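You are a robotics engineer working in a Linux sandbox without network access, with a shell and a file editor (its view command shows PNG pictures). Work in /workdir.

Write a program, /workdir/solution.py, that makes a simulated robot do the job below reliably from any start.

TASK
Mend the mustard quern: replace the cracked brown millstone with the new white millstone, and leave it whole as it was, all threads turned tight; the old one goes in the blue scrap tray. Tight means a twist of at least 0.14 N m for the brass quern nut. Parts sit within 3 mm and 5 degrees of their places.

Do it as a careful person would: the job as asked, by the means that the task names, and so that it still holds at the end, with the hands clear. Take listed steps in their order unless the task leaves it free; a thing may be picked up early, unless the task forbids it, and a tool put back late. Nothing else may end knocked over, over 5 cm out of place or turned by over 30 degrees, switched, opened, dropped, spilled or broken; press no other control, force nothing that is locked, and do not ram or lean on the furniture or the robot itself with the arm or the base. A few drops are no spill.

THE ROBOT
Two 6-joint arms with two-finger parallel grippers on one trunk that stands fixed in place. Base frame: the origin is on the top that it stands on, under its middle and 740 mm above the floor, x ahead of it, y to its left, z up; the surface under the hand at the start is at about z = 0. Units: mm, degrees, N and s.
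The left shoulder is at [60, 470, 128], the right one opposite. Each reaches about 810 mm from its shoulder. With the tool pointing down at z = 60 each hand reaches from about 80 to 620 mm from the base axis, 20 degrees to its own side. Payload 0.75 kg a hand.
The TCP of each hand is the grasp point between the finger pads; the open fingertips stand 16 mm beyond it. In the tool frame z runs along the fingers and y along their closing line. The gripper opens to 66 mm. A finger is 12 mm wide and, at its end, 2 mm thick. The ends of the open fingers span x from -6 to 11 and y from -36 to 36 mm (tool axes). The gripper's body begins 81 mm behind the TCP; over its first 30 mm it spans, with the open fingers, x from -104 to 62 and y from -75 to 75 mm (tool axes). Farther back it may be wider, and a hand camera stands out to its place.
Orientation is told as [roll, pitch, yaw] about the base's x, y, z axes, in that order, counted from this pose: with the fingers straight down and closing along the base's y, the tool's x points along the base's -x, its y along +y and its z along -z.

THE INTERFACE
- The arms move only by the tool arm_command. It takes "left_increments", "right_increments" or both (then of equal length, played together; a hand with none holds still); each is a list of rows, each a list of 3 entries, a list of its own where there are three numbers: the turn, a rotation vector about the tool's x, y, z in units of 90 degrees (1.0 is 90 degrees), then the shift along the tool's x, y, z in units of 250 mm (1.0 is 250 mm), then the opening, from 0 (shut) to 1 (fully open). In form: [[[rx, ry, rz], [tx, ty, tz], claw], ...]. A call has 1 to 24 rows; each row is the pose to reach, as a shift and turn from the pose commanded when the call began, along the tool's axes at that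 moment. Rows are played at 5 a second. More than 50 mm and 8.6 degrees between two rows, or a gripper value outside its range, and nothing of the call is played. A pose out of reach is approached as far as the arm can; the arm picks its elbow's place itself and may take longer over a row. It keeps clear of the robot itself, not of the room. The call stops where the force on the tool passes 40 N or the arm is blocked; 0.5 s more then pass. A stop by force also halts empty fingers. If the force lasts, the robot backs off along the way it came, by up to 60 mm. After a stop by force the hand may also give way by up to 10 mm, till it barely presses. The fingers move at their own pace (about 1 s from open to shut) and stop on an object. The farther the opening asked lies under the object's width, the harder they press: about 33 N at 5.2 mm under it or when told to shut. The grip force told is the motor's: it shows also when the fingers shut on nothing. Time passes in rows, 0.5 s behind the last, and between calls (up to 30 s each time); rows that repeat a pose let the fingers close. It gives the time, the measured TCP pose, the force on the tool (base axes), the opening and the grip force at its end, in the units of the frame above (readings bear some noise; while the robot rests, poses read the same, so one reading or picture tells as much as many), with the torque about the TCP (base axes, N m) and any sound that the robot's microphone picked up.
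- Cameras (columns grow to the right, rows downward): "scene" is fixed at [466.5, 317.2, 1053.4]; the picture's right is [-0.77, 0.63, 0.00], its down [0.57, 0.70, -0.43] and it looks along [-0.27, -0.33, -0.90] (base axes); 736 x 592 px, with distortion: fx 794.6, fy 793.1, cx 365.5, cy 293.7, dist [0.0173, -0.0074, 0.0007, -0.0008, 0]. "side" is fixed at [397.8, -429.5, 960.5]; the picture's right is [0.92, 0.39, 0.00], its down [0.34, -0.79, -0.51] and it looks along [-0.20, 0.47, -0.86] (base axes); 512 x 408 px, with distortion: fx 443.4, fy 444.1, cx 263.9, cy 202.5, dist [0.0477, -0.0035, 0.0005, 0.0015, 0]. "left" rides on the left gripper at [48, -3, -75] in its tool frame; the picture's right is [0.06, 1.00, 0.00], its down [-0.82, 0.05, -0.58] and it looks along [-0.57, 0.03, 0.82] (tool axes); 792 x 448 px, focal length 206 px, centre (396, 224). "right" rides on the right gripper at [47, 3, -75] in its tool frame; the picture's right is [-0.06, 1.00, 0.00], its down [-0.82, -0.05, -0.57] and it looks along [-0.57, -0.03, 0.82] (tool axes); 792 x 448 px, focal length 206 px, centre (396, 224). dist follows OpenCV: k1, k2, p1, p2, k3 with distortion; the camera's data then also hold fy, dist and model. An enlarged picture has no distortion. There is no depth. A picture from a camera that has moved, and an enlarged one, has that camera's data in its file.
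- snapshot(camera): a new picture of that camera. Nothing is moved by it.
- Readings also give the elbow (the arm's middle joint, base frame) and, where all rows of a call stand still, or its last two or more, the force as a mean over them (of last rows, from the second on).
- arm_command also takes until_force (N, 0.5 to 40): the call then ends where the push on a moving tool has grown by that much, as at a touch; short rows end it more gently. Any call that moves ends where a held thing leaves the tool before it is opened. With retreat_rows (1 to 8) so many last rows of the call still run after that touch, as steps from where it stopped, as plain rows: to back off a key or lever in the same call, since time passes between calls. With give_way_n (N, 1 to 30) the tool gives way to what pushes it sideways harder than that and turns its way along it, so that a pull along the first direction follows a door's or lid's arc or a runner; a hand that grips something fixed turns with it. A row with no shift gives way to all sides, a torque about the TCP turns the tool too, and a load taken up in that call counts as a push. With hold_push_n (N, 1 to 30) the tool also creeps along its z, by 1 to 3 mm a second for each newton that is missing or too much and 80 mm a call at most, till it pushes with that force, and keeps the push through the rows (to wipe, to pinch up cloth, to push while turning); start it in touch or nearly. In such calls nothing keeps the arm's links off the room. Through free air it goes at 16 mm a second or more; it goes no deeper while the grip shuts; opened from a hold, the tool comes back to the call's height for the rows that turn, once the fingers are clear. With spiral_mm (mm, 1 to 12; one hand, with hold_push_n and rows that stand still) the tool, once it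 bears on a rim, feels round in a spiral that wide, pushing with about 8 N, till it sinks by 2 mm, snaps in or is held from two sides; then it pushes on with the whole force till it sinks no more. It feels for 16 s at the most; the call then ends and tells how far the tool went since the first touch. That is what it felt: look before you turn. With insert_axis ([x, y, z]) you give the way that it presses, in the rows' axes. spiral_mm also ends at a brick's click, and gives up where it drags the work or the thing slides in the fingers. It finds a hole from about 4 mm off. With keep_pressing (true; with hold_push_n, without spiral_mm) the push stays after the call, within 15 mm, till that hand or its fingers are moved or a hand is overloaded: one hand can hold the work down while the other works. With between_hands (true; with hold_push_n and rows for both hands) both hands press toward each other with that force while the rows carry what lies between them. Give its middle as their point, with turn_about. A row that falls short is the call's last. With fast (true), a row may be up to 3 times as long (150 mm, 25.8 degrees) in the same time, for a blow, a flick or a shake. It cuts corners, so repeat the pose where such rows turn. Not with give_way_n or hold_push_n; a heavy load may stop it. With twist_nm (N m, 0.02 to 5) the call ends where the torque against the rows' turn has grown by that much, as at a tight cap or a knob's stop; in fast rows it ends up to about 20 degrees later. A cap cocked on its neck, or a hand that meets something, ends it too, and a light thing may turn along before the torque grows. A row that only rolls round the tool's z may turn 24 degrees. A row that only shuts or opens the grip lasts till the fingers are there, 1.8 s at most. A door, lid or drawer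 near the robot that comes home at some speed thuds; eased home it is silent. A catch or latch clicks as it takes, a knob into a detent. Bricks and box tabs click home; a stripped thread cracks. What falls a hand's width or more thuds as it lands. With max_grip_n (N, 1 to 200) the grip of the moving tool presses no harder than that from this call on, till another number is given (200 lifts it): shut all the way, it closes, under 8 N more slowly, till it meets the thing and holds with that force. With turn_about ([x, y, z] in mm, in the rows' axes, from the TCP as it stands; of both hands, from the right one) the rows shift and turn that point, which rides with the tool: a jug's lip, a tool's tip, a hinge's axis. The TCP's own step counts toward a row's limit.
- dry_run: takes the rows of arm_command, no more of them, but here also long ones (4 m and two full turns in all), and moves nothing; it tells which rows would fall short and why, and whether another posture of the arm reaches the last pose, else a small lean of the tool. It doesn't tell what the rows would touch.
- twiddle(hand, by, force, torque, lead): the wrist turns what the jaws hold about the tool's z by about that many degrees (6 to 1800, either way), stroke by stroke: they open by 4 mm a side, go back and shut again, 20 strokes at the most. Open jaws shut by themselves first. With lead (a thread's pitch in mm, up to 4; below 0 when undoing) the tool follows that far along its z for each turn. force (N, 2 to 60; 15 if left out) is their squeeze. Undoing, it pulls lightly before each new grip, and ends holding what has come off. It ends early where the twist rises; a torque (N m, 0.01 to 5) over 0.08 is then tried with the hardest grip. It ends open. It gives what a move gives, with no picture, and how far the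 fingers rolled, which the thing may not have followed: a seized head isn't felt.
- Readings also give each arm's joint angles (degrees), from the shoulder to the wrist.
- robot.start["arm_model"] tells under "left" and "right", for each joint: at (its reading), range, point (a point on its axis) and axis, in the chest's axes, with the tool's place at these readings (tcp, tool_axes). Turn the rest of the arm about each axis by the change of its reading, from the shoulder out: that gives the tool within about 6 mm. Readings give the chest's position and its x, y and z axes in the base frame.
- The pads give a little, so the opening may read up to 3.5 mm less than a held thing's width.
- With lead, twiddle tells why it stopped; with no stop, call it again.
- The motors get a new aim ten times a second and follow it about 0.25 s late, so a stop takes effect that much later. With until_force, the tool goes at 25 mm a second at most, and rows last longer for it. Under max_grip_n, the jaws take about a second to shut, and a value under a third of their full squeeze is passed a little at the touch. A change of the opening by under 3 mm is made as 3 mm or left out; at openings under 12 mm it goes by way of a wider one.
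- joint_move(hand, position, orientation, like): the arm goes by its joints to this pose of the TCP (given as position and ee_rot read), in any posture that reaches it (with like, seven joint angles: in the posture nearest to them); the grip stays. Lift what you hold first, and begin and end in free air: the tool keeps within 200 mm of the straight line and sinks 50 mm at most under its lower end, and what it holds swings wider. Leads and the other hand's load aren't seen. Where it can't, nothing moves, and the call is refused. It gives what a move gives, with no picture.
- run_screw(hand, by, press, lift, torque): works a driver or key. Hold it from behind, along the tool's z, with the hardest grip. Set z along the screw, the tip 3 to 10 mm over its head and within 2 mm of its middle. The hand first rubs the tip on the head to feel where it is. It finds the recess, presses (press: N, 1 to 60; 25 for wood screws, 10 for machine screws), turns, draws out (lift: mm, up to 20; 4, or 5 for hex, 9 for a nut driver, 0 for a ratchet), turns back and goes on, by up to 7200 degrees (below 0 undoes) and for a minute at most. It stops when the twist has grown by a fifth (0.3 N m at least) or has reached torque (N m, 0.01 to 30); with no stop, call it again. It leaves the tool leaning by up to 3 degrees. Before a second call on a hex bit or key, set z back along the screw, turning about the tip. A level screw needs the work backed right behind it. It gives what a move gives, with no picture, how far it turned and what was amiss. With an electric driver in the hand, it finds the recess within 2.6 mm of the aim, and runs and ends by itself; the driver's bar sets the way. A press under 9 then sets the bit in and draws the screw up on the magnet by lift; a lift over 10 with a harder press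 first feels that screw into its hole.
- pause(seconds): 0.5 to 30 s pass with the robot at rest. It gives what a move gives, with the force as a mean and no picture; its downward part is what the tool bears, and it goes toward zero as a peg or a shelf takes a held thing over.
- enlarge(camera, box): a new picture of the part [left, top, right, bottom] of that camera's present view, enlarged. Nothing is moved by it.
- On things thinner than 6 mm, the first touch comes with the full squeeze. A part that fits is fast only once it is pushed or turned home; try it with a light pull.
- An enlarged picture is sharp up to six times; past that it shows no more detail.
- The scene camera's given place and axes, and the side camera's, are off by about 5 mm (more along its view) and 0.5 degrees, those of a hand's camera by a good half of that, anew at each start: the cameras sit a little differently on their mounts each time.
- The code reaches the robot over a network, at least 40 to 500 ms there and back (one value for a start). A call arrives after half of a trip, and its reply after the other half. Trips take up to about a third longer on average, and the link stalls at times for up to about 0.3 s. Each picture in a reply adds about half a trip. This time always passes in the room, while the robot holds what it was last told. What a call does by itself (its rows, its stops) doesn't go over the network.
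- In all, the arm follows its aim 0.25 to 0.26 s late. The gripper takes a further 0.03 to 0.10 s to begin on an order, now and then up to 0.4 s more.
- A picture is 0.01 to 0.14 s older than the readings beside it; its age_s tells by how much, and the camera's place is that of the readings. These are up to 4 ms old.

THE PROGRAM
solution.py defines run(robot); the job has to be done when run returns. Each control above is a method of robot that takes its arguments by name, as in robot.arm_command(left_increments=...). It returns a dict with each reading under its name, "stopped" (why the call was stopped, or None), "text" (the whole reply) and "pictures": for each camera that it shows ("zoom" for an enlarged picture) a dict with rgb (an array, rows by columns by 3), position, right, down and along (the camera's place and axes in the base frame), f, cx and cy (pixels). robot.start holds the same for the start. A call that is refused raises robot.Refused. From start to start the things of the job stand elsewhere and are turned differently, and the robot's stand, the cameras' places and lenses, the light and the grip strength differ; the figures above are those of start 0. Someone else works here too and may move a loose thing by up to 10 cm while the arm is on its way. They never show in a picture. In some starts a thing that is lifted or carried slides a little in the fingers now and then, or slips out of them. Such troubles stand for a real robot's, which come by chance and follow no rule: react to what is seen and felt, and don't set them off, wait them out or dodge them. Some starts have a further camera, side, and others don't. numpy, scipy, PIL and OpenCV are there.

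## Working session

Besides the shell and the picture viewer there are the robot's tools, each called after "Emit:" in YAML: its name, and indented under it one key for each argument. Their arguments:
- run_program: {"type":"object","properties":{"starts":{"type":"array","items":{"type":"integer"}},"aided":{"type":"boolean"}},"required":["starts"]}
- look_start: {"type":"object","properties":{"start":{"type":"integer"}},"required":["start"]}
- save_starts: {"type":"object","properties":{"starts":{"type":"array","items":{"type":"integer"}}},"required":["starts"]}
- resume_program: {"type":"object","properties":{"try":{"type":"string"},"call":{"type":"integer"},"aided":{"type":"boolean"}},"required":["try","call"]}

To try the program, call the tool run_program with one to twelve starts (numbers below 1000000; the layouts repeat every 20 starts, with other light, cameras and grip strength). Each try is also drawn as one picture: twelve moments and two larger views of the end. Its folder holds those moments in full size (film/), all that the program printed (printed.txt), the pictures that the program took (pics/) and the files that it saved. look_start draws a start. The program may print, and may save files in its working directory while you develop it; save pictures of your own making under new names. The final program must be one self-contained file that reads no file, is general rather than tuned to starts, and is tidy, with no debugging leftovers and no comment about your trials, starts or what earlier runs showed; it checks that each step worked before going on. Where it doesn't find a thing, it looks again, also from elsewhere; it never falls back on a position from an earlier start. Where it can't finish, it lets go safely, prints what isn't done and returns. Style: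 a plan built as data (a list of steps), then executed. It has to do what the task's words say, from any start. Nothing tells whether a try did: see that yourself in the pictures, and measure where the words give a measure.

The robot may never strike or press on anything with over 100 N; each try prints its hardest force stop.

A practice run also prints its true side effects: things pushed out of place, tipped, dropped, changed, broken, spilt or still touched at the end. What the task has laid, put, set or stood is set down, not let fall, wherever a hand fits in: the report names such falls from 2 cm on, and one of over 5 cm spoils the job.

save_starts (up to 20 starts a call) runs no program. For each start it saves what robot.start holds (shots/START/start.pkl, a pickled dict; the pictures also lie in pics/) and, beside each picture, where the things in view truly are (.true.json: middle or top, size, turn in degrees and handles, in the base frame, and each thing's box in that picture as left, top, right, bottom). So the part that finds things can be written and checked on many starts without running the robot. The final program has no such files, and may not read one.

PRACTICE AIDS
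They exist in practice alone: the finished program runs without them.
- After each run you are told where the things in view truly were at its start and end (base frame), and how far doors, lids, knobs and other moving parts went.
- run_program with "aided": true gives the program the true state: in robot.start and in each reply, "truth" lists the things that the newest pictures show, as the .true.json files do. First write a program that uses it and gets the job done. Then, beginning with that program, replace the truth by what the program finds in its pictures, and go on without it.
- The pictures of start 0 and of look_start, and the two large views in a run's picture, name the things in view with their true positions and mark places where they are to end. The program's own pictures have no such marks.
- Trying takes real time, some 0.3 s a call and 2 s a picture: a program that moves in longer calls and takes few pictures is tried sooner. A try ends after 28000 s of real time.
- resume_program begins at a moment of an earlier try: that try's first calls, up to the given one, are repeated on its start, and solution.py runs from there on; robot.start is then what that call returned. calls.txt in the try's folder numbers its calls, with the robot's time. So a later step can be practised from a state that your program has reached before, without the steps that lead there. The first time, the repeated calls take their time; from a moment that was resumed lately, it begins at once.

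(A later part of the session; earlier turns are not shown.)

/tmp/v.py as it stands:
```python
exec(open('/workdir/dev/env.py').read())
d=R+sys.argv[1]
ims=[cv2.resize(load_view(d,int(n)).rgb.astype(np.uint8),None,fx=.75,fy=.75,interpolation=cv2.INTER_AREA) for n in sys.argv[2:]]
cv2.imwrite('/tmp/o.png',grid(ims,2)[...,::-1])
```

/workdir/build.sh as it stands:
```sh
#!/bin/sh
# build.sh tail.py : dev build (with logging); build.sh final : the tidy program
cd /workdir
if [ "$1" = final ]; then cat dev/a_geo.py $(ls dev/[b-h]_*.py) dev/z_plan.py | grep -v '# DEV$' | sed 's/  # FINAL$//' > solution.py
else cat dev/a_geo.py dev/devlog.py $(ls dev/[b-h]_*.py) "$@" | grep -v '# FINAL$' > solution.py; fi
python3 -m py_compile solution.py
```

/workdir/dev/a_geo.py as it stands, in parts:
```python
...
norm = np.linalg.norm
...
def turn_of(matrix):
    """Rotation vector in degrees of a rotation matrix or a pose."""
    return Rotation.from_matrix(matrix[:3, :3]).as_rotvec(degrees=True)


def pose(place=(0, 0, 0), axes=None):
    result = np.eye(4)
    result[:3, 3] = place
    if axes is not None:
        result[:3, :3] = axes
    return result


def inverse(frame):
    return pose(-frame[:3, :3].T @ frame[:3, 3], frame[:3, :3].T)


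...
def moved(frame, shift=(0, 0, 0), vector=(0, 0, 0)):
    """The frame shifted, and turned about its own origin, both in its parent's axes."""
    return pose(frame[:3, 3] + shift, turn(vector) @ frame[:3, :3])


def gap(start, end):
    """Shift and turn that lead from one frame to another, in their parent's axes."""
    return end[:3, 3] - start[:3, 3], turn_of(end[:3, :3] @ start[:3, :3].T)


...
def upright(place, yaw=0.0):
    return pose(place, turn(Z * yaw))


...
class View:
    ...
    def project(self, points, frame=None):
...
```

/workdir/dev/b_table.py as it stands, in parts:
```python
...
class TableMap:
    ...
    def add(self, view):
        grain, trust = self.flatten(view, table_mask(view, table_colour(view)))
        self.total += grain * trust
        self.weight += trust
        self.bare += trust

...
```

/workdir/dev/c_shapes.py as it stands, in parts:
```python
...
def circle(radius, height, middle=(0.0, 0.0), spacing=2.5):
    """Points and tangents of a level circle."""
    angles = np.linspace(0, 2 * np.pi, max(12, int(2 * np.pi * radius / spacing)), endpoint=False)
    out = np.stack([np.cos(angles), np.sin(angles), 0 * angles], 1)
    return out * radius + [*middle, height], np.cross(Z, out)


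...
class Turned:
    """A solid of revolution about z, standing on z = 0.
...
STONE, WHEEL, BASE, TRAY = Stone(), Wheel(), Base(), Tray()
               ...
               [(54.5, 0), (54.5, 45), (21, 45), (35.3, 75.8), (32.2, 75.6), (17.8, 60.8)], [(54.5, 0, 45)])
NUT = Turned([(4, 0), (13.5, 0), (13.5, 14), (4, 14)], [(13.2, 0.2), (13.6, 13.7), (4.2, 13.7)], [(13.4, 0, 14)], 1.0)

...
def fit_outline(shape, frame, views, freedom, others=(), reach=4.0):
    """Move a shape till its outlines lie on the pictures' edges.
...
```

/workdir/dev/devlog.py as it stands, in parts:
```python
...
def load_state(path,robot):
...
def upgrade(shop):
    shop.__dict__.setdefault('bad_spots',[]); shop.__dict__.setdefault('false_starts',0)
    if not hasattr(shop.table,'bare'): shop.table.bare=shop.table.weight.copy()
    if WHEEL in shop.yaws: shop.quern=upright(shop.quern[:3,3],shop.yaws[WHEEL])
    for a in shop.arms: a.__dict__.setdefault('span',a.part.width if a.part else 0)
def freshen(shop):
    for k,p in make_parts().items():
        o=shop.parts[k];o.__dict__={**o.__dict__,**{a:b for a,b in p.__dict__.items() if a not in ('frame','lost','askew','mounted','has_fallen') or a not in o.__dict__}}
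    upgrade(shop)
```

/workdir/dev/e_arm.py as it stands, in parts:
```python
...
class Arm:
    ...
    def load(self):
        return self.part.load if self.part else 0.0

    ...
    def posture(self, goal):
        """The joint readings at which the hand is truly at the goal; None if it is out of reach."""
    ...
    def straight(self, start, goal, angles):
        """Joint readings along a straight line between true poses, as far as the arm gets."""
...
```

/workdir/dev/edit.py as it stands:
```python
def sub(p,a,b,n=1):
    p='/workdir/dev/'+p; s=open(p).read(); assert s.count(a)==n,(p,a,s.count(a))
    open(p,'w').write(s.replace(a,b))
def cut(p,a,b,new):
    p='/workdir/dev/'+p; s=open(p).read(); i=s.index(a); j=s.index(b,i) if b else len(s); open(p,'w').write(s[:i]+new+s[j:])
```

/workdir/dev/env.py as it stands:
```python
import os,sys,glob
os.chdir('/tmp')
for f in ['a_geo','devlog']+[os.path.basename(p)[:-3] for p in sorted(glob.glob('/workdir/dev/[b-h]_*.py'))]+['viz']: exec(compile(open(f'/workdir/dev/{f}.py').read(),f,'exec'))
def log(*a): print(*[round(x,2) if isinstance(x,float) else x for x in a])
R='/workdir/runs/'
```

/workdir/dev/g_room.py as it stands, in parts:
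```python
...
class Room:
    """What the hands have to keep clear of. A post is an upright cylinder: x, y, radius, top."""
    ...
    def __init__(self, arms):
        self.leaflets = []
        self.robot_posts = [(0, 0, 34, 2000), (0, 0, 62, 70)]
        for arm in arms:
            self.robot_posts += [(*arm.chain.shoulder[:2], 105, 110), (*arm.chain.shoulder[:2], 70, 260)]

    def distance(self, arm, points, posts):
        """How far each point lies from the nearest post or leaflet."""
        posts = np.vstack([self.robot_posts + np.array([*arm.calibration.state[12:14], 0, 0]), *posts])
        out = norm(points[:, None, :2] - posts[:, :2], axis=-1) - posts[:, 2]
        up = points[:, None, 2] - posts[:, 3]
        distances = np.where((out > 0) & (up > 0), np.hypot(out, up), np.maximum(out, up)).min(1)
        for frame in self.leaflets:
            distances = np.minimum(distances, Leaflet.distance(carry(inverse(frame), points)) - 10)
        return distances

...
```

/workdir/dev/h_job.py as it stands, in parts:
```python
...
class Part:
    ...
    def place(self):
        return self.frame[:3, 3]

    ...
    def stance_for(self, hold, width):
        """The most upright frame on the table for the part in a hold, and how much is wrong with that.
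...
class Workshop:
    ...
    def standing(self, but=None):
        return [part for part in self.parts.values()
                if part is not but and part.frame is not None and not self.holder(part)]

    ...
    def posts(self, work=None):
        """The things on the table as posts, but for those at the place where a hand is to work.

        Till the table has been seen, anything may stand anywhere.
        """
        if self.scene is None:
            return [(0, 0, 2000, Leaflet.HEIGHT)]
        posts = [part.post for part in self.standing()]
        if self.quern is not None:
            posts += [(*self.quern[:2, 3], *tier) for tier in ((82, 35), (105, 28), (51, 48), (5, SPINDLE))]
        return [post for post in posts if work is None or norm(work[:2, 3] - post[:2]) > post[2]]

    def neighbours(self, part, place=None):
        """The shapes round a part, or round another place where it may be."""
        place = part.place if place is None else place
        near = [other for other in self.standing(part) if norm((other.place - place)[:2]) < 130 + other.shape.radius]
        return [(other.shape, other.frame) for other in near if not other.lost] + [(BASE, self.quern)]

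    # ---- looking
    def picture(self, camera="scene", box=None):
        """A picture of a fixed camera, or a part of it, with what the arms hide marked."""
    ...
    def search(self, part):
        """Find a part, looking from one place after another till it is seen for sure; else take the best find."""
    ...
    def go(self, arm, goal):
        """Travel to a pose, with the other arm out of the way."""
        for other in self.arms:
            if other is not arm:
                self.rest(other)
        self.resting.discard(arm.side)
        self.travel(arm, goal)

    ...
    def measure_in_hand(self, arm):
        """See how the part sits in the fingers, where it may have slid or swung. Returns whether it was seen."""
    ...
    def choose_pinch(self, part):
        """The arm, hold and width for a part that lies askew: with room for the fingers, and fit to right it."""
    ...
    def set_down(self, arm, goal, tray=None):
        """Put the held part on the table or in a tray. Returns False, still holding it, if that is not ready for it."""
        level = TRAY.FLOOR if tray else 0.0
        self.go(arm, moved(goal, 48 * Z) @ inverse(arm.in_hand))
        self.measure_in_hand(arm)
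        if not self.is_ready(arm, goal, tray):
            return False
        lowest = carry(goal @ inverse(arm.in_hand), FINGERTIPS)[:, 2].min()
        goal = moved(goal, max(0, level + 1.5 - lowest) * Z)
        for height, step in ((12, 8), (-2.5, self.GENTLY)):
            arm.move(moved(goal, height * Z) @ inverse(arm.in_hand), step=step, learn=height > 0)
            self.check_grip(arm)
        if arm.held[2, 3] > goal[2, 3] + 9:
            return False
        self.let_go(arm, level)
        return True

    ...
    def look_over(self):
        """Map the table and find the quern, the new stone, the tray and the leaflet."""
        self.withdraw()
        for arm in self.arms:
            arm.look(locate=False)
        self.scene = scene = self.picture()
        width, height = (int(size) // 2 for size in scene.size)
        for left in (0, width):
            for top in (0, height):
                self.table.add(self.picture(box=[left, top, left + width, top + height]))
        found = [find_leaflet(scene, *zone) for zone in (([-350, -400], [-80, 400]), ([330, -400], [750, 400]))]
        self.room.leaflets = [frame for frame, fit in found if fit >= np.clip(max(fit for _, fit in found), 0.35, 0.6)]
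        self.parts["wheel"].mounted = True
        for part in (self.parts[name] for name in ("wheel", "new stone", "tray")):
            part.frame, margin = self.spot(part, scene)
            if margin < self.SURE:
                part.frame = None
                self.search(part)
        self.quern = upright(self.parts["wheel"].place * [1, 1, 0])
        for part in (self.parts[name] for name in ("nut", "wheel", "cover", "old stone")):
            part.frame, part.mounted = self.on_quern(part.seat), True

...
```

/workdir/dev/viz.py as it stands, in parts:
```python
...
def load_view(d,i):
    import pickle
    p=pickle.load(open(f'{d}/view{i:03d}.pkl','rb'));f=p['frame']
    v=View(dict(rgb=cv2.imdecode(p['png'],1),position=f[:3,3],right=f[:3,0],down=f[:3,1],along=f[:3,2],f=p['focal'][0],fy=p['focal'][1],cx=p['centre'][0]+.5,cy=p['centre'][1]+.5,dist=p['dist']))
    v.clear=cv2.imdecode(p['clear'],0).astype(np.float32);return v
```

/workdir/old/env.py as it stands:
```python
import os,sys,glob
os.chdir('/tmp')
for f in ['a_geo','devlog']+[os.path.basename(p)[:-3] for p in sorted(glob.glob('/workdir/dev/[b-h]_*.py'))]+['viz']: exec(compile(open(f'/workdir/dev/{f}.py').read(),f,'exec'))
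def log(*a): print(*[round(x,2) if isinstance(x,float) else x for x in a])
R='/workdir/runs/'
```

```bash
cd /workdir; cat > /tmp/t1.py <<'EOF'
exec(open('/workdir/dev/env.py').read())
s0,_=load_state('/workdir/runs/069_start432/state_c161.pkl',None)
s1,_=load_state('/workdir/runs/069_start432/state_c169.pkl',None)
a0,arm=s0.arms[0],s1.arms[0]; part=arm.part
stance=part.stance_for(inverse(a0.in_hand),a0.span)[0]
for yaw in range(0,360,30):
    goal=upright([400,440,0],yaw)@stance
    t=moved(goal,48*Z)@inverse(a0.in_hand)
    g=gap(t,arm.tool)
    if norm(g[1])<40:
        print(yaw,g, 'in-hand change',gap(a0.in_hand,arm.in_hand))
        t2=moved(goal,12*Z)@inverse(arm.in_hand); print(t2[:3,3],gap(arm.tool,t2))
        line,ok=arm.straight(arm.tool,t2,arm.angles); print(ok,np.round(line,1), arm.posture(t), arm.posture(t2))
EOF
python3 /tmp/t1.py 2>&1 | tail -20; awk '/STATE c161/,/STATE c169/' runs/069_start432/log.txt | cut -c1-200 | head -20
```

```text
0 (array([-8.58, -7.19, -3.3 ]), array([ -0.96,  -0.23, -30.37])) in-hand change (array([ 0.23,  0.11, -0.43]), array([-29.4 ,   0.28,  17.3 ]))
[409.86 422.17  50.49] (array([  3.54,   4.11, -34.07]), array([ 15.16, -24.5 ,  11.12]))
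False [[ -30.1   32.    93.8   38.6  102.3 -142.6]
 [ -30.4   34.    93.8   39.8  102.5 -151. ]
 [ -30.6   36.1   93.5   40.9  103.  -159.4]
 [ -30.7   38.4   92.9   41.8  103.7 -167.7]] [ -19.97   41.97   74.98   24.62  119.99 -152.78] None
300 (array([11.64, -1.66, -3.3 ]), array([-0.94,  0.28, 29.63])) in-hand change (array([ 0.23,  0.11, -0.43]), array([-29.4 ,   0.28,  17.3 ]))
[389.49 422.55  50.49] (array([-16.83,   4.48, -34.07]), array([  0.91, -29.62, -47.59]))
False [[ -30.1   32.    93.8   38.6  102.3 -142.6]
 [ -32.9   28.3  101.6   43.3   94.7 -146.5]
 [ -35.6   25.   109.4   48.8   87.6 -151.5]
 [ -38.1   22.3  117.1   55.3   81.3 -157.7]
 [ -40.3   20.3  124.6   63.1   76.  -165.5]] [ -38.21   19.75  116.02   53.89   84.27 -139.22] None
330 (array([ 0.79, -1.72, -3.3 ]), array([-0.97,  0.03, -0.37])) in-hand change (array([ 0.23,  0.11, -0.43]), array([-29.4 ,   0.28,  17.3 ]))
[399.63 419.63  50.49] (array([ -6.7 ,   1.56, -34.07]), array([  8.33, -27.66, -18.24]))
False [[ -30.1   32.    93.8   38.6  102.3 -142.6]
 [ -32.5   30.4   99.6   42.8   96.8 -149.9]
 [ -34.9   29.4  105.1   47.6   92.2 -158.1]
 [ -37.2   29.2  110.3   52.8   88.6 -167.2]] [ -30.07   31.99   93.84   39.1   103.17 -142.81] None
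== STATE c161 call 161
  view 51
  spot brass nut [360.89 156.75   0.  ] 0.0 0.9
  spot white millstone [  67.83 -237.45    0.  ] 0.0 0.99
  spot scrap tray [210.54 277.88   0.  ] 0.0 0.98
  spot chosen [400. 440.   0.] 86.18 -1.7 1.0 55.98
  route 3 4 (0, 0, 40) 18.0
    held 354.7 z 112 true-est [ 5. -7. -0.] tilt 87 87 w 29.2
    held 360.1 z 123 true-est [  5. -10.   0.] tilt 117 116 w 29.2
    held 365.5 z 128 true-est [  5. -10.   0.] tilt 57 57 w 29.2
    held 367.7 z 72 true-est [  5. -10.  -1.] tilt 57 57 w 29.2
  look left news [-0.79  0.02 -0.21  0.24 -0.08 -0.06] 5.11 [57.    0.97  0.27  0.61] rest [-0.36  0.13  0.04] [ 0.08 -0.07  0.02]
  view 52
  in hand hand wheel [11.47  0.25  5.27] [-54.77 -16.2   -4.3 ] 0.9
  view 53
  surface 1.0
!!! TROUBLE the left arm cannot reach [400. 420.  50.] 
  TRUTH NEW 72,-245,21 y3 t0 | COV 181,29,73 y96 t0 | WHL 405,433,89 y-76 t57 | NUT 365,148,7 y-19 t0 | OLD 182,30,69 y90 t0 |
== STATE c169 call 169
```

```bash
cd /workdir; python3 - <<'EOF'
exec(open('/workdir/dev/edit.py').read())
sub('h_job.py','''        level = TRAY.FLOOR if tray else 0.0
        self.go(arm, moved(goal, 48 * Z) @ inverse(arm.in_hand))
        self.measure_in_hand(arm)
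''','''        level, hold = TRAY.FLOOR if tray else 0.0, inverse(arm.in_hand)
        self.go(arm, moved(goal, 48 * Z) @ hold)
        self.measure_in_hand(arm)
        goal = goal @ upright((0, 0, 0), turn_of(hold @ arm.in_hand)[2])
''')
EOF
./build.sh dev/z_plan.py; echo /workdir/runs/069_start432/state_c129.pkl >> dev/resume.txt
awk '/##### start the nut/,0' runs/069_start431/log.txt | grep -E "TROUBLE|TRUTH|pinch|lies|trace|fallen|STATE" | sed 's/NEW.*NUT/NUT/; s/OLD.*//' | cut -c1-130 | uniq | head -42; ls runs/069_start431/film | tail -4
```

```text
  TRUTH NUT 416,-205,7 y-121 t0 | 
  TRUTH NUT 266,-79,146 y-130 t1 | 
!!! TROUBLE the brass nut slipped out of the fingers 
  TRUTH NUT 59,-16,14 y-53 t90 | 
== STATE c258 call 258
  trace [ 66. -28.  15.]
    fallen? [ 63. -22.  13.] t89 merit 6.7 share 0.83
    fallen? [ 63. -22.  13.] t89 merit 6.4 share 0.82
    fallen? [ 63. -22.  13.] t94 merit 5.9 share 0.78
    fallen? [188. -93.  36.] t79 merit 4.3 share 0.79
  lies brass nut [ 56.95 -26.35  12.59] 89.35 mounted False askew True
  TRUTH NUT 59,-15,14 y-54 t90 | 
!!! TROUBLE no hand can get at the brass nut 
  TRUTH NUT 59,-15,14 y-54 t90 | 
== STATE c273 call 273
  trace [ 62. -24.  15.]
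    fallen? [ 319. -103.   78.] t78 merit 3.0 share 0.73
    fallen? [193. -91.  29.] t80 merit 2.1 share 0.64
    fallen? [268. -68.  99.] t95 merit 1.1 share 0.62
    fallen? [298. -93. 115.] t70 merit 0.8 share 0.58
    fallen? [ 244. -141.   23.] t79 merit 4.8 share 0.84
    fallen? [ 252. -130.  129.] t78 merit 1.4 share 0.62
    fallen? [ 252. -132.  137.] t77 merit 1.1 share 0.60
    fallen? [ 284. -130.  148.] t91 merit 0.7 share 0.59
  trace [222. -12.  15.]
    fallen? [ 307. -117.   81.] t91 merit 2.6 share 0.74
    fallen? [272. -64.  85.] t49 merit 2.0 share 0.67
    fallen? [272. -64.  85.] t49 merit 1.9 share 0.67
    fallen? [ 239. -104.  110.] t75 merit 1.2 share 0.60
  trace [ 66. -16.  15.]
  trace [ 62. -24.  15.]
  trace [ 346. -360.   15.]
    fallen? [ 347. -360.    7.] t1 merit -16.2 share 0.01
  trace None
  trace [-70.  64.  15.]
    fallen? [-80. 113.  -9.] t101 merit 2.2 share 0.63
    fallen? [-80. 139.  -9.] t101 merit 1.9 share 0.62
    fallen? [-80. 167.  -7.] t75 merit 1.8 share 0.62
    fallen? [-80. 190.  -8.] t76 merit 1.6 share 0.61
  trace [-70.  52.  15.]
  trace [-54. 384.  15.]
    fallen? [-79. 298.  -7.] t85 merit 0.6 share 0.57
08_3403s.png
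09_3535s.png
10_3735s.png
11_3944s.png
```

Emit:
resume_program:
  try: "069_start432"
  call: 129
  aided: true

```text
start 432: the program ran to its end; ended at 947 s after 286 calls; force stops 0; side effects: none; picture: runs/070_start432/film.png
truly, at the start (base frame, mm): new white millstone middle [72.0, -245.0, 21.0], turned 3.0 degrees; yellow stone cover middle [182.0, 30.0, 73.0], turned 90.0 degrees; red hand wheel middle [182.0, 31.0, 122.0], turned 90.0 degrees; brass quern nut middle [182.0, 30.0, 133.0], turned 90.0 degrees; cracked brown millstone middle [182.0, 30.0, 69.0], turned 90.0 degrees; quern scrap top [217.0, 269.0, 4.0], turned 122.0 degrees; blue scrap tray middle [217.0, 269.0, 15.0], turned 122.0 degrees
truly, at the end (base frame, mm): new white millstone middle [182.0, 30.0, 69.0], turned -29.0 degrees; yellow stone cover middle [182.0, 30.0, 73.0], turned 96.0 degrees; red hand wheel middle [182.0, 31.0, 122.0], turned 89.0 degrees; brass quern nut middle [182.0, 30.0, 133.0], turned 55.0 degrees; cracked brown millstone middle [218.0, 269.0, 25.0], turned 90.0 degrees; quern scrap top [218.0, 268.0, 4.0], turned 122.0 degrees; blue scrap tray middle [218.0, 268.0, 15.0], turned 122.0 degrees
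The quern is mended.
```

```bash
cd /workdir; cat > /tmp/t2.py <<'EOF'
exec(open('/workdir/dev/env.py').read())
import re,pickle
from PIL import Image
t=open(R+'069_start431/log.txt').read()
seg=t[t.index('== STATE c258'):t.index('== STATE c273')]
vs=re.findall(r'view (\d+)',seg); print(vs)
EOF
python3 /tmp/t2.py; ls /tmp/v.py
```

```text
['75', '76', '77', '78', '79', '80']
/tmp/v.py
```

```bash
cd /workdir; python3 /tmp/v.py 069_start431 77 78 79 80; python3 -c "
from PIL import Image; print(Image.open('/tmp/o.png').size)"
```

```text
(1188, 884)
```

View /tmp/o.png

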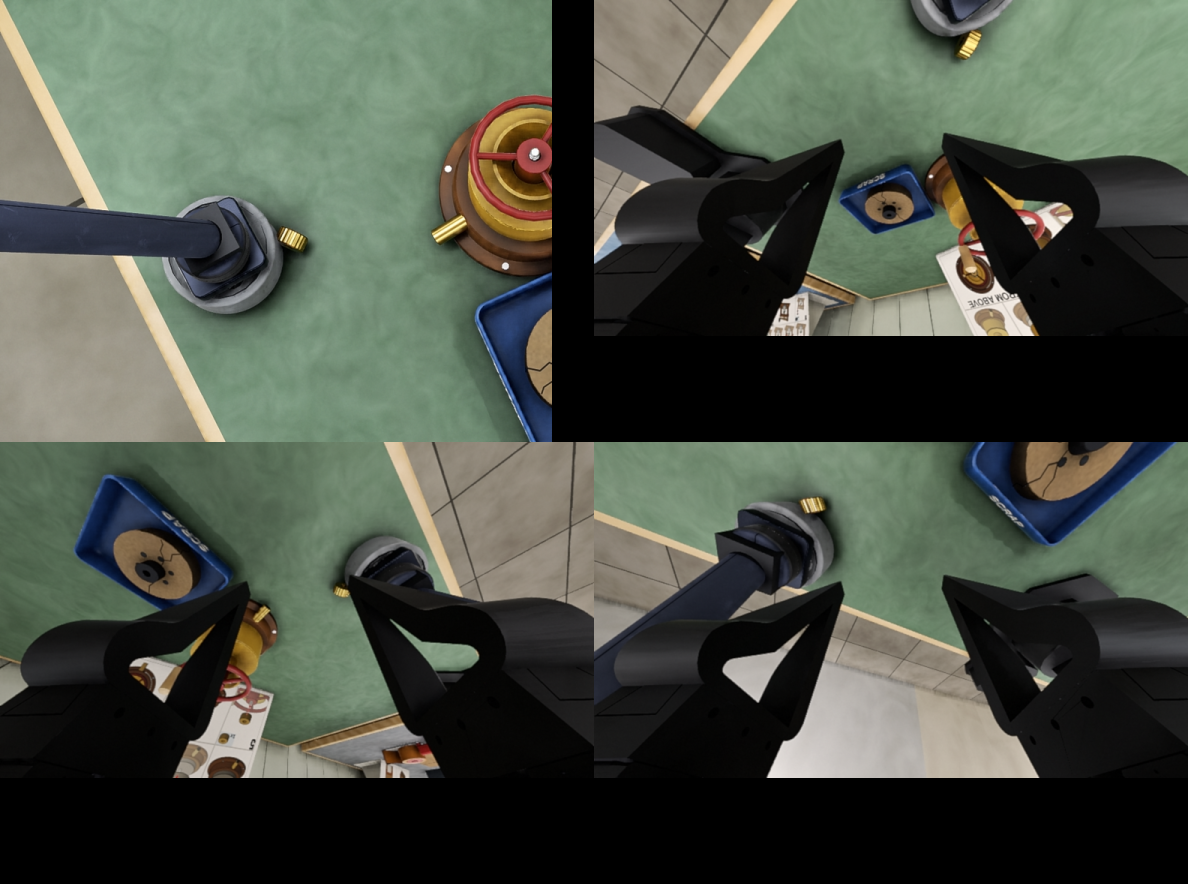

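```bash
cd /workdir; sed -n 1,20p /tmp/v.py; cat > /tmp/t3.py <<'EOF'
exec(open('/workdir/dev/env.py').read())
import pickle
shop,_=load_state(R+'069_start431/state_c273.pkl',None)
print([a.calibration.state[12:16].round(1) for a in shop.arms])
def ld(n):
    import inspect
    return load_view(R+f'069_start431/view{n:03d}.pkl') if 'load_view' in globals() else pickle.load(open(R+f'069_start431/view{n:03d}.pkl','rb'))
views=[ld(n) for n in (77,78,79,80)]
print(type(views[0]))
off=np.array([*shop.arms[1].calibration.state[12:14],0])
res=[]
for r in (44,46,48,50):
  for h in (12,16,20,24,28):
    S=Turned([(0,0),(r,0),(r,h),(0,h)],[(r,0),(r,h)],[])
    f,s=fit_outline(S,pose(off),views,[5,5,0,0,0,0],reach=5); res.append((round(s,2),r,h,f[:2,3].round(1)))
print(sorted(res,key=lambda e:-e[0])[:5])
EOF
python3 /tmp/t3.py 2>&1 | tail
```

```text
exec(open('/workdir/dev/env.py').read())
d=R+sys.argv[1]
ims=[cv2.resize(load_view(d,int(n)).rgb.astype(np.uint8),None,fx=.75,fy=.75,interpolation=cv2.INTER_AREA) for n in sys.argv[2:]]
cv2.imwrite('/tmp/o.png',grid(ims,2)[...,::-1])
[array([20.2, -4.2,  0.6,  0.5]), array([-4.9, -6.6,  2.1,  1.1])]
Traceback (most recent call last):
  File "/tmp/t3.py", line 8, in <module>
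    views=[ld(n) for n in (77,78,79,80)]
           ~~^^^
  File "/tmp/t3.py", line 7, in ld
    return load_view(R+f'069_start431/view{n:03d}.pkl') if 'load_view' in globals() else pickle.load(open(R+f'069_start431/view{n:03d}.pkl','rb'))
           ~~~~~~~~~^^^^^^^^^^^^^^^^^^^^^^^^^^^^^^^^^^^
TypeError: load_view() missing 1 required positional argument: 'i'
```

```bash
cd /workdir; cat > /tmp/t3.py <<'EOF'
exec(open('/workdir/dev/env.py').read())
shop,_=load_state(R+'069_start431/state_c273.pkl',None)
views=[load_view(R+'069_start431',n) for n in (77,78,79,80)]
off=np.array([4,-6,0])
res=[]
for r in (44,46,48,50):
  for h in (8,12,16,20,24):
    S=Turned([(0,0),(r,0),(r,h),(0,h)],[(r,0),(r,h)],[])
    f,s=fit_outline(S,pose(off),views,[6,6,0,0,0,0],reach=6); res.append((round(s,2),r,h,f[:2,3].round(1)))
res.sort(key=lambda e:-e[0]); print(res[:5]); print(shop.quern[:3,3], shop.parts['nut'].frame.round(2))
c=res[0][3]; ims=[]
for v in views:
    im=v.rgb.astype(np.uint8).copy(); k=1 if v is views[0] else 3
    p0=v.project(np.array([[*c,30.]]))[0]; im=cv2.resize(im,None,fx=k,fy=k,interpolation=cv2.INTER_CUBIC)
    for (r,h),col in zip(((res[0][1],0),(res[0][1],res[0][2]),(40,45),(30,75)),((255,0,0),(255,255,0),(0,255,255),(255,0,255))):
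        for p in (v.project(circle(r,h,c,5)[0])+.5)*k: cv2.circle(im,tuple(int(x) for x in p),1,col,-1)
    x,y=(p0*k).astype(int); im=np.pad(im,((200,200),(200,200),(0,0)))[max(0,y):max(0,y)+400,x:x+400]; ims.append(im)
cv2.imwrite('/tmp/o.png',np.hstack([ims[0],ims[1],ims[3]])[...,::-1])
EOF
python3 /tmp/t3.py 2>&1 | tail
```

```text
[(0.58, 50, 16, array([ 3.3, -7. ])), (0.58, 50, 20, array([ 3.3, -7. ])), (0.54, 50, 24, array([ 3.3, -7. ])), (0.52, 50, 8, array([ 3.4, -7.2])), (0.52, 50, 12, array([ 3.2, -7. ]))]
[272.67 -89.66   1.78] [[  0.35  -0.44   0.83  56.95]
 [ -0.49   0.66   0.56 -26.35]
 [ -0.8   -0.6    0.01  12.59]
 [  0.     0.     0.     1.  ]]
```

View /tmp/o.png

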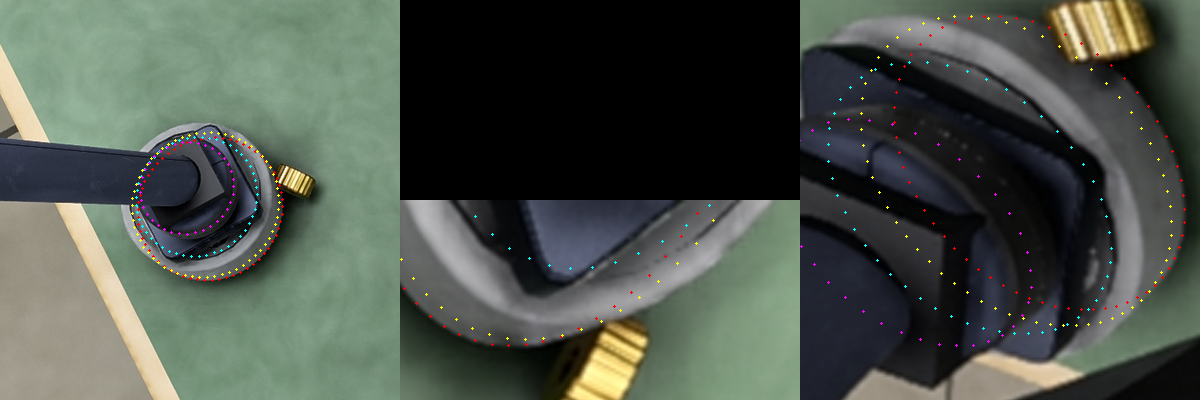

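```bash
cd /workdir; cat > /tmp/t3.py <<'EOF'
exec(open('/workdir/dev/env.py').read())
views=[load_view(R+'069_start431',n) for n in (77,78,79,80)]
res=[]
for h in range(32,70,4):
    S=Turned([(0,0),(50,0),(50,h),(0,h)],[(50,0),(50,h)],[(50,0,h)])
    f,s=fit_outline(S,pose([3,-7,0]),views,[3,3,0,0,0,0],reach=3); res.append((round(s,2),h,*f[:2,3].round(1)))
print(*[tuple(map(float,r)) for r in res])
h=max(res)[1]
S=Turned([(0,0),(50,0),(50,h),(42,h),(42,75),(22,75),(22,130),(0,130)],[(50,0),(50,h)],[(50,0,h)])
import re
for d in sorted(glob.glob(R+'06[89]_start*')):
    shop,_=load_state(d+'/state_2.pkl',None)
    t=open(d+'/log.txt').read()
    m=re.search(r'WHL (-?\d+),(-?\d+)',t); true=np.array([float(m[1]),float(m[2])])
    vs=[load_view(d,n) for n in range(4,8)]
    f,s=fit_outline(S,pose(),vs,[14,14,0,0,0,0],reach=14)
    print(d[-3:],f[:2,3].round(1),round(s,2),'quern offset',(shop.quern[:2,3]-true).round(1),[int(v.size[0]) for v in vs][:1])
EOF
python3 /tmp/t3.py 2>&1 | tail -30
```

```text
(0.57, 32.0, 3.2, -7.1) (0.55, 36.0, 3.2, -7.1) (0.61, 40.0, 3.1, -7.0) (0.87, 44.0, 3.1, -6.8) (0.81, 48.0, 3.3, -7.2) (0.62, 52.0, 3.3, -7.2) (0.59, 56.0, 3.3, -7.0) (0.62, 60.0, 3.2, -7.0) (0.62, 64.0, 3.3, -7.0) (0.61, 68.0, 3.2, -7.0)
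416 [5.1 7.4] 0.98 quern offset [5.1 6.6] [736]
417 [4.1 2.6] 0.87 quern offset [4.1 1.3] [736]
418 [ 1.7 -6.3] 0.75 quern offset [ 2.3 -4.3] [736]
419 [1.  2.6] 0.87 quern offset [-1.2  6.1] [736]
420 [-4.2  4.6] 0.93 quern offset [-4.   3.6] [736]
421 [ 0.7 13.4] 0.63 quern offset [-0.7 15.4] [736]
422 [10.5  2.8] 0.82 quern offset [11.1  3.2] [736]
423 [  4.6 -10.7] 0.78 quern offset [ 4.4 -8.6] [736]
424 [  2.5 -10.9] 0.88 quern offset [  1.7 -10.3] [736]
425 [-0.4 -4.1] 0.97 quern offset [-0.2 -4.2] [736]
426 [ 3.1 -8.3] 0.95 quern offset [ 3.3 -8.7] [736]
427 [4.  5.7] 0.9 quern offset [4.7 4. ] [736]
428 [ 5.2 -7.3] 0.42 quern offset [3.6 9.2] [736]
429 [4.7 2.2] 0.76 quern offset [2.9 2.8] [736]
430 [-12.3  -6. ] 0.91 quern offset [-12.7  -6.4] [736]
431 [ 3.1 -6.7] 0.96 quern offset [ 4.7 -8.7] [736]
432 [-6.2  7.1] 0.97 quern offset [-5.2  6.5] [736]
433 [ 6.3 -4.2] 0.9 quern offset [ 6.1 -5.5] [736]
434 [2.3 0.6] 0.77 quern offset [4.  0.8] [736]
435 [-3.1  1.6] 0.78 quern offset [-3.3  2.2] [736]
436 [-1.3  1.1] 0.97 quern offset [-1.  -0.6] [736]
437 [-10.5  -1.2] 0.85 quern offset [-10.3  -1. ] [736]
438 [-9.7  3.2] 0.76 quern offset [-10.5   5. ] [736]
439 [-4.5  8.5] 0.42 quern offset [24.2  6.5] [736]
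```

```bash
cd /workdir; python3 - <<'EOF'
exec(open('/workdir/dev/edit.py').read())
sub('c_shapes.py','''NUT = Turned(''','''MAST = Turned([(0, 0), (50, 0), (50, 45), (44, 45), (44, 62), (30, 62), (30, 110), (0, 110)],
              [(50, 0), (50, 45)], [(50, 0, 45)])
NUT = Turned(''')
sub('g_room.py','''        self.leaflets = []
        self.robot_posts = [(0, 0, 34, 2000), (0, 0, 62, 70)]
        for arm in arms:
            self.robot_posts += [(*arm.chain.shoulder[:2], 105, 110), (*arm.chain.shoulder[:2], 70, 260)]
''','''        self.leaflets, self.mast = [], pose()
        self.shoulders = [(*arm.chain.shoulder[:2], *tier) for arm in arms for tier in ((105, 110), (70, 260))]
''')
sub('g_room.py','''        posts = np.vstack([self.robot_posts + np.array([*arm.calibration.state[12:14], 0, 0]), *posts])
''','''        shoulders = self.shoulders + np.array([*arm.calibration.state[12:14], 0, 0])
        posts = np.vstack([shoulders, (*self.mast[:2, 3], 34, 2000), *posts])
''')
sub('h_job.py','''        posts = [part.post for part in self.standing()]
''','''        posts = [(*self.room.mast[:2, 3], 58, 70), *(part.post for part in self.standing())]
''')
sub('h_job.py','''        return [(other.shape, other.frame) for other in near if not other.lost] + [(BASE, self.quern)]
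''','''        fixed = [(BASE, self.quern)] + [(MAST, self.room.mast)] * int(norm(place[:2]) < 200)
        return [(other.shape, other.frame) for other in near if not other.lost] + fixed
''')
sub('h_job.py','''        """Map the table and find the quern, the new stone, the tray and the leaflet."""''','''        """Map the table and find the robot's mast, the leaflet, the quern, the new stone and the tray on it."""''')
sub('h_job.py','''        for left in (0, width):
            for top in (0, height):
                self.table.add(self.picture(box=[left, top, left + width, top + height]))
''','''        corners = product((0, width), (0, height))
        quarters = [self.picture(box=[left, top, left + width, top + height]) for left, top in corners]
        for view in quarters:
            self.table.add(view)
        frame, share = fit_outline(MAST, pose(), quarters, [28, 28, 0, 0, 0, 0], reach=28)
        log('  mast', frame[:3, 3], share)  # DEV
        if share > 0.55:
            self.room.mast = frame
''')
EOF
grep -n "robot_posts" dev/*.py; grep -n -A12 "def upgrade" dev/devlog.py
cat > /tmp/t3.py <<'EOF'
exec(open('/workdir/dev/env.py').read())
import re,time
out=[]
for d in sorted(glob.glob(R+'06[24589]_start*')):
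    shop,_=load_state(d+'/state_2.pkl',None)
    t=open(d+'/log.txt').read()
    m=re.search(r'NUT (-?\d+),(-?\d+)',t); true=np.array([float(m[1]),float(m[2])])
    vs=[load_view(d,n) for n in range(4,8)]; t0=time.time()
    f,s=fit_outline(MAST,pose(),vs,[28,28,0,0,0,0],reach=28)
    out.append((round(s,2),round(float(norm(f[:2,3]-shop.quern[:2,3]+true)),1),d[-3:]))
out.sort(); print(out[:10]); print('worst err among accepted',sorted((e,s,n) for s,e,n in out if s>.55)[-4:],len(out),time.time()-t0)
EOF
python3 /tmp/t3.py 2>&1 | tail -30
```

```text
78:def upgrade(shop):
79-    shop.__dict__.setdefault('bad_spots',[]); shop.__dict__.setdefault('false_starts',0)
80-    if not hasattr(shop.table,'bare'): shop.table.bare=shop.table.weight.copy()
81-    if WHEEL in shop.yaws: shop.quern=upright(shop.quern[:3,3],shop.yaws[WHEEL])
82-    for a in shop.arms: a.__dict__.setdefault('span',a.part.width if a.part else 0)
83-def freshen(shop):
84-    for k,p in make_parts().items():
85-        o=shop.parts[k];o.__dict__={**o.__dict__,**{a:b for a,b in p.__dict__.items() if a not in ('frame','lost','askew','mounted','has_fallen') or a not in o.__dict__}}
86-    upgrade(shop)
[(0.31, 16.4, '428'), (0.51, 10.8, '402'), (0.53, 2.0, '408'), (0.55, 8.7, '401'), (0.64, 1.5, '421'), (0.72, 1.7, '429'), (0.73, 1.1, '415'), (0.74, 1.1, '423'), (0.75, 1.1, '418'), (0.75, 1.1, '438')]
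worst err among accepted [(3.1, 0.88, '439'), (3.3, 0.79, '419'), (3.3, 0.94, '431'), (3.4, 0.9, '399')] 60 0.03775191307067871
```

```bash
cd /workdir; python3 - <<'EOF'
exec(open('/workdir/dev/edit.py').read())
sub('h_job.py','''        if share > 0.55:
            self.room.mast = frame''','''        if share > 0.6:
            self.room.mast = frame''')
sub('devlog.py','''def upgrade(shop):
''','''def upgrade(shop):
    if not hasattr(shop.room,'mast'):
        new=Room(shop.arms); new.leaflets=shop.room.leaflets; shop.room=new
        new.mast=fit_outline(MAST,pose(),[shop.scene],[28,28,0,0,0,0],reach=28)[0]; log('mast',new.mast[:3,3])
''')
EOF
./build.sh dev/z_plan.py; echo /workdir/runs/069_start431/state_c258.pkl >> dev/resume.txt
cat > /tmp/t4.py <<'EOF'
exec(open('/workdir/dev/env.py').read())
shop,_=load_state(R+'069_start431/state_c273.pkl',None); freshen(shop)
nut=shop.parts['nut']; nut.lost=False
try: shop.choose_pinch(nut)
except Trouble as t: print(t)
EOF
python3 /tmp/t4.py
```

```text
mast [ 2.89 -7.1  -0.  ]
  pinch 8 1 -67.88 right w 12 lean 53 rel 90 stance 44 room 0.99
```

Emit:
resume_program:
  try: "069_start431"
  call: 258
  aided: true

```text
start 431: the program ran to its end; ended at 4702 s after 1214 calls; force stops 0; side effects: none; picture: runs/071_start431/film.png
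truly, at the start (base frame, mm): new white millstone middle [212.0, 221.0, 21.0], turned -50.0 degrees; yellow stone cover middle [268.0, -80.0, 73.0], turned -90.0 degrees; red hand wheel middle [268.0, -81.0, 122.0], turned -90.0 degrees; brass quern nut middle [268.0, -80.0, 133.0], turned -90.0 degrees; cracked brown millstone middle [268.0, -80.0, 69.0], turned -90.0 degrees; quern scrap top [230.0, -239.0, 4.0], turned -95.0 degrees; blue scrap tray middle [230.0, -239.0, 15.0], turned -95.0 degrees; quern leaflet middle [565.0, -31.0, 133.0], turned -76.0 degrees
truly, at the end (base frame, mm): new white millstone middle [268.0, -80.0, 69.0], turned -90.0 degrees; yellow stone cover middle [269.0, -80.0, 73.0], turned -90.0 degrees; red hand wheel middle [268.0, -81.0, 122.0], turned -91.0 degrees; brass quern nut middle [58.0, -12.0, 13.0], turned -56.0 degrees; cracked brown millstone middle [232.0, -238.0, 25.0], turned -120.0 degrees; quern scrap top [230.0, -238.0, 4.0], turned -95.0 degrees; blue scrap tray middle [230.0, -238.0, 15.0], turned -95.0 degrees
start the nut on its thread: no hand can get at the brass nut
start the nut on its thread: the brass nut is nowhere to be seen
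start the nut on its thread: the brass nut is nowhere to be seen
start the nut on its thread: the brass nut is nowhere to be seen
start the nut on its thread: the brass nut is nowhere to be seen
start the nut on its thread: the brass nut is nowhere to be seen
start the nut on its thread: the brass nut is nowhere to be seen
start the nut on its thread: the brass nut is nowhere to be seen
start the nut on its thread: the brass nut is nowhere to be seen
start the nut on its thread: the brass nut is nowhere to be seen
Not done: start the nut on its thread; turn the nut tight; take the hands away
```

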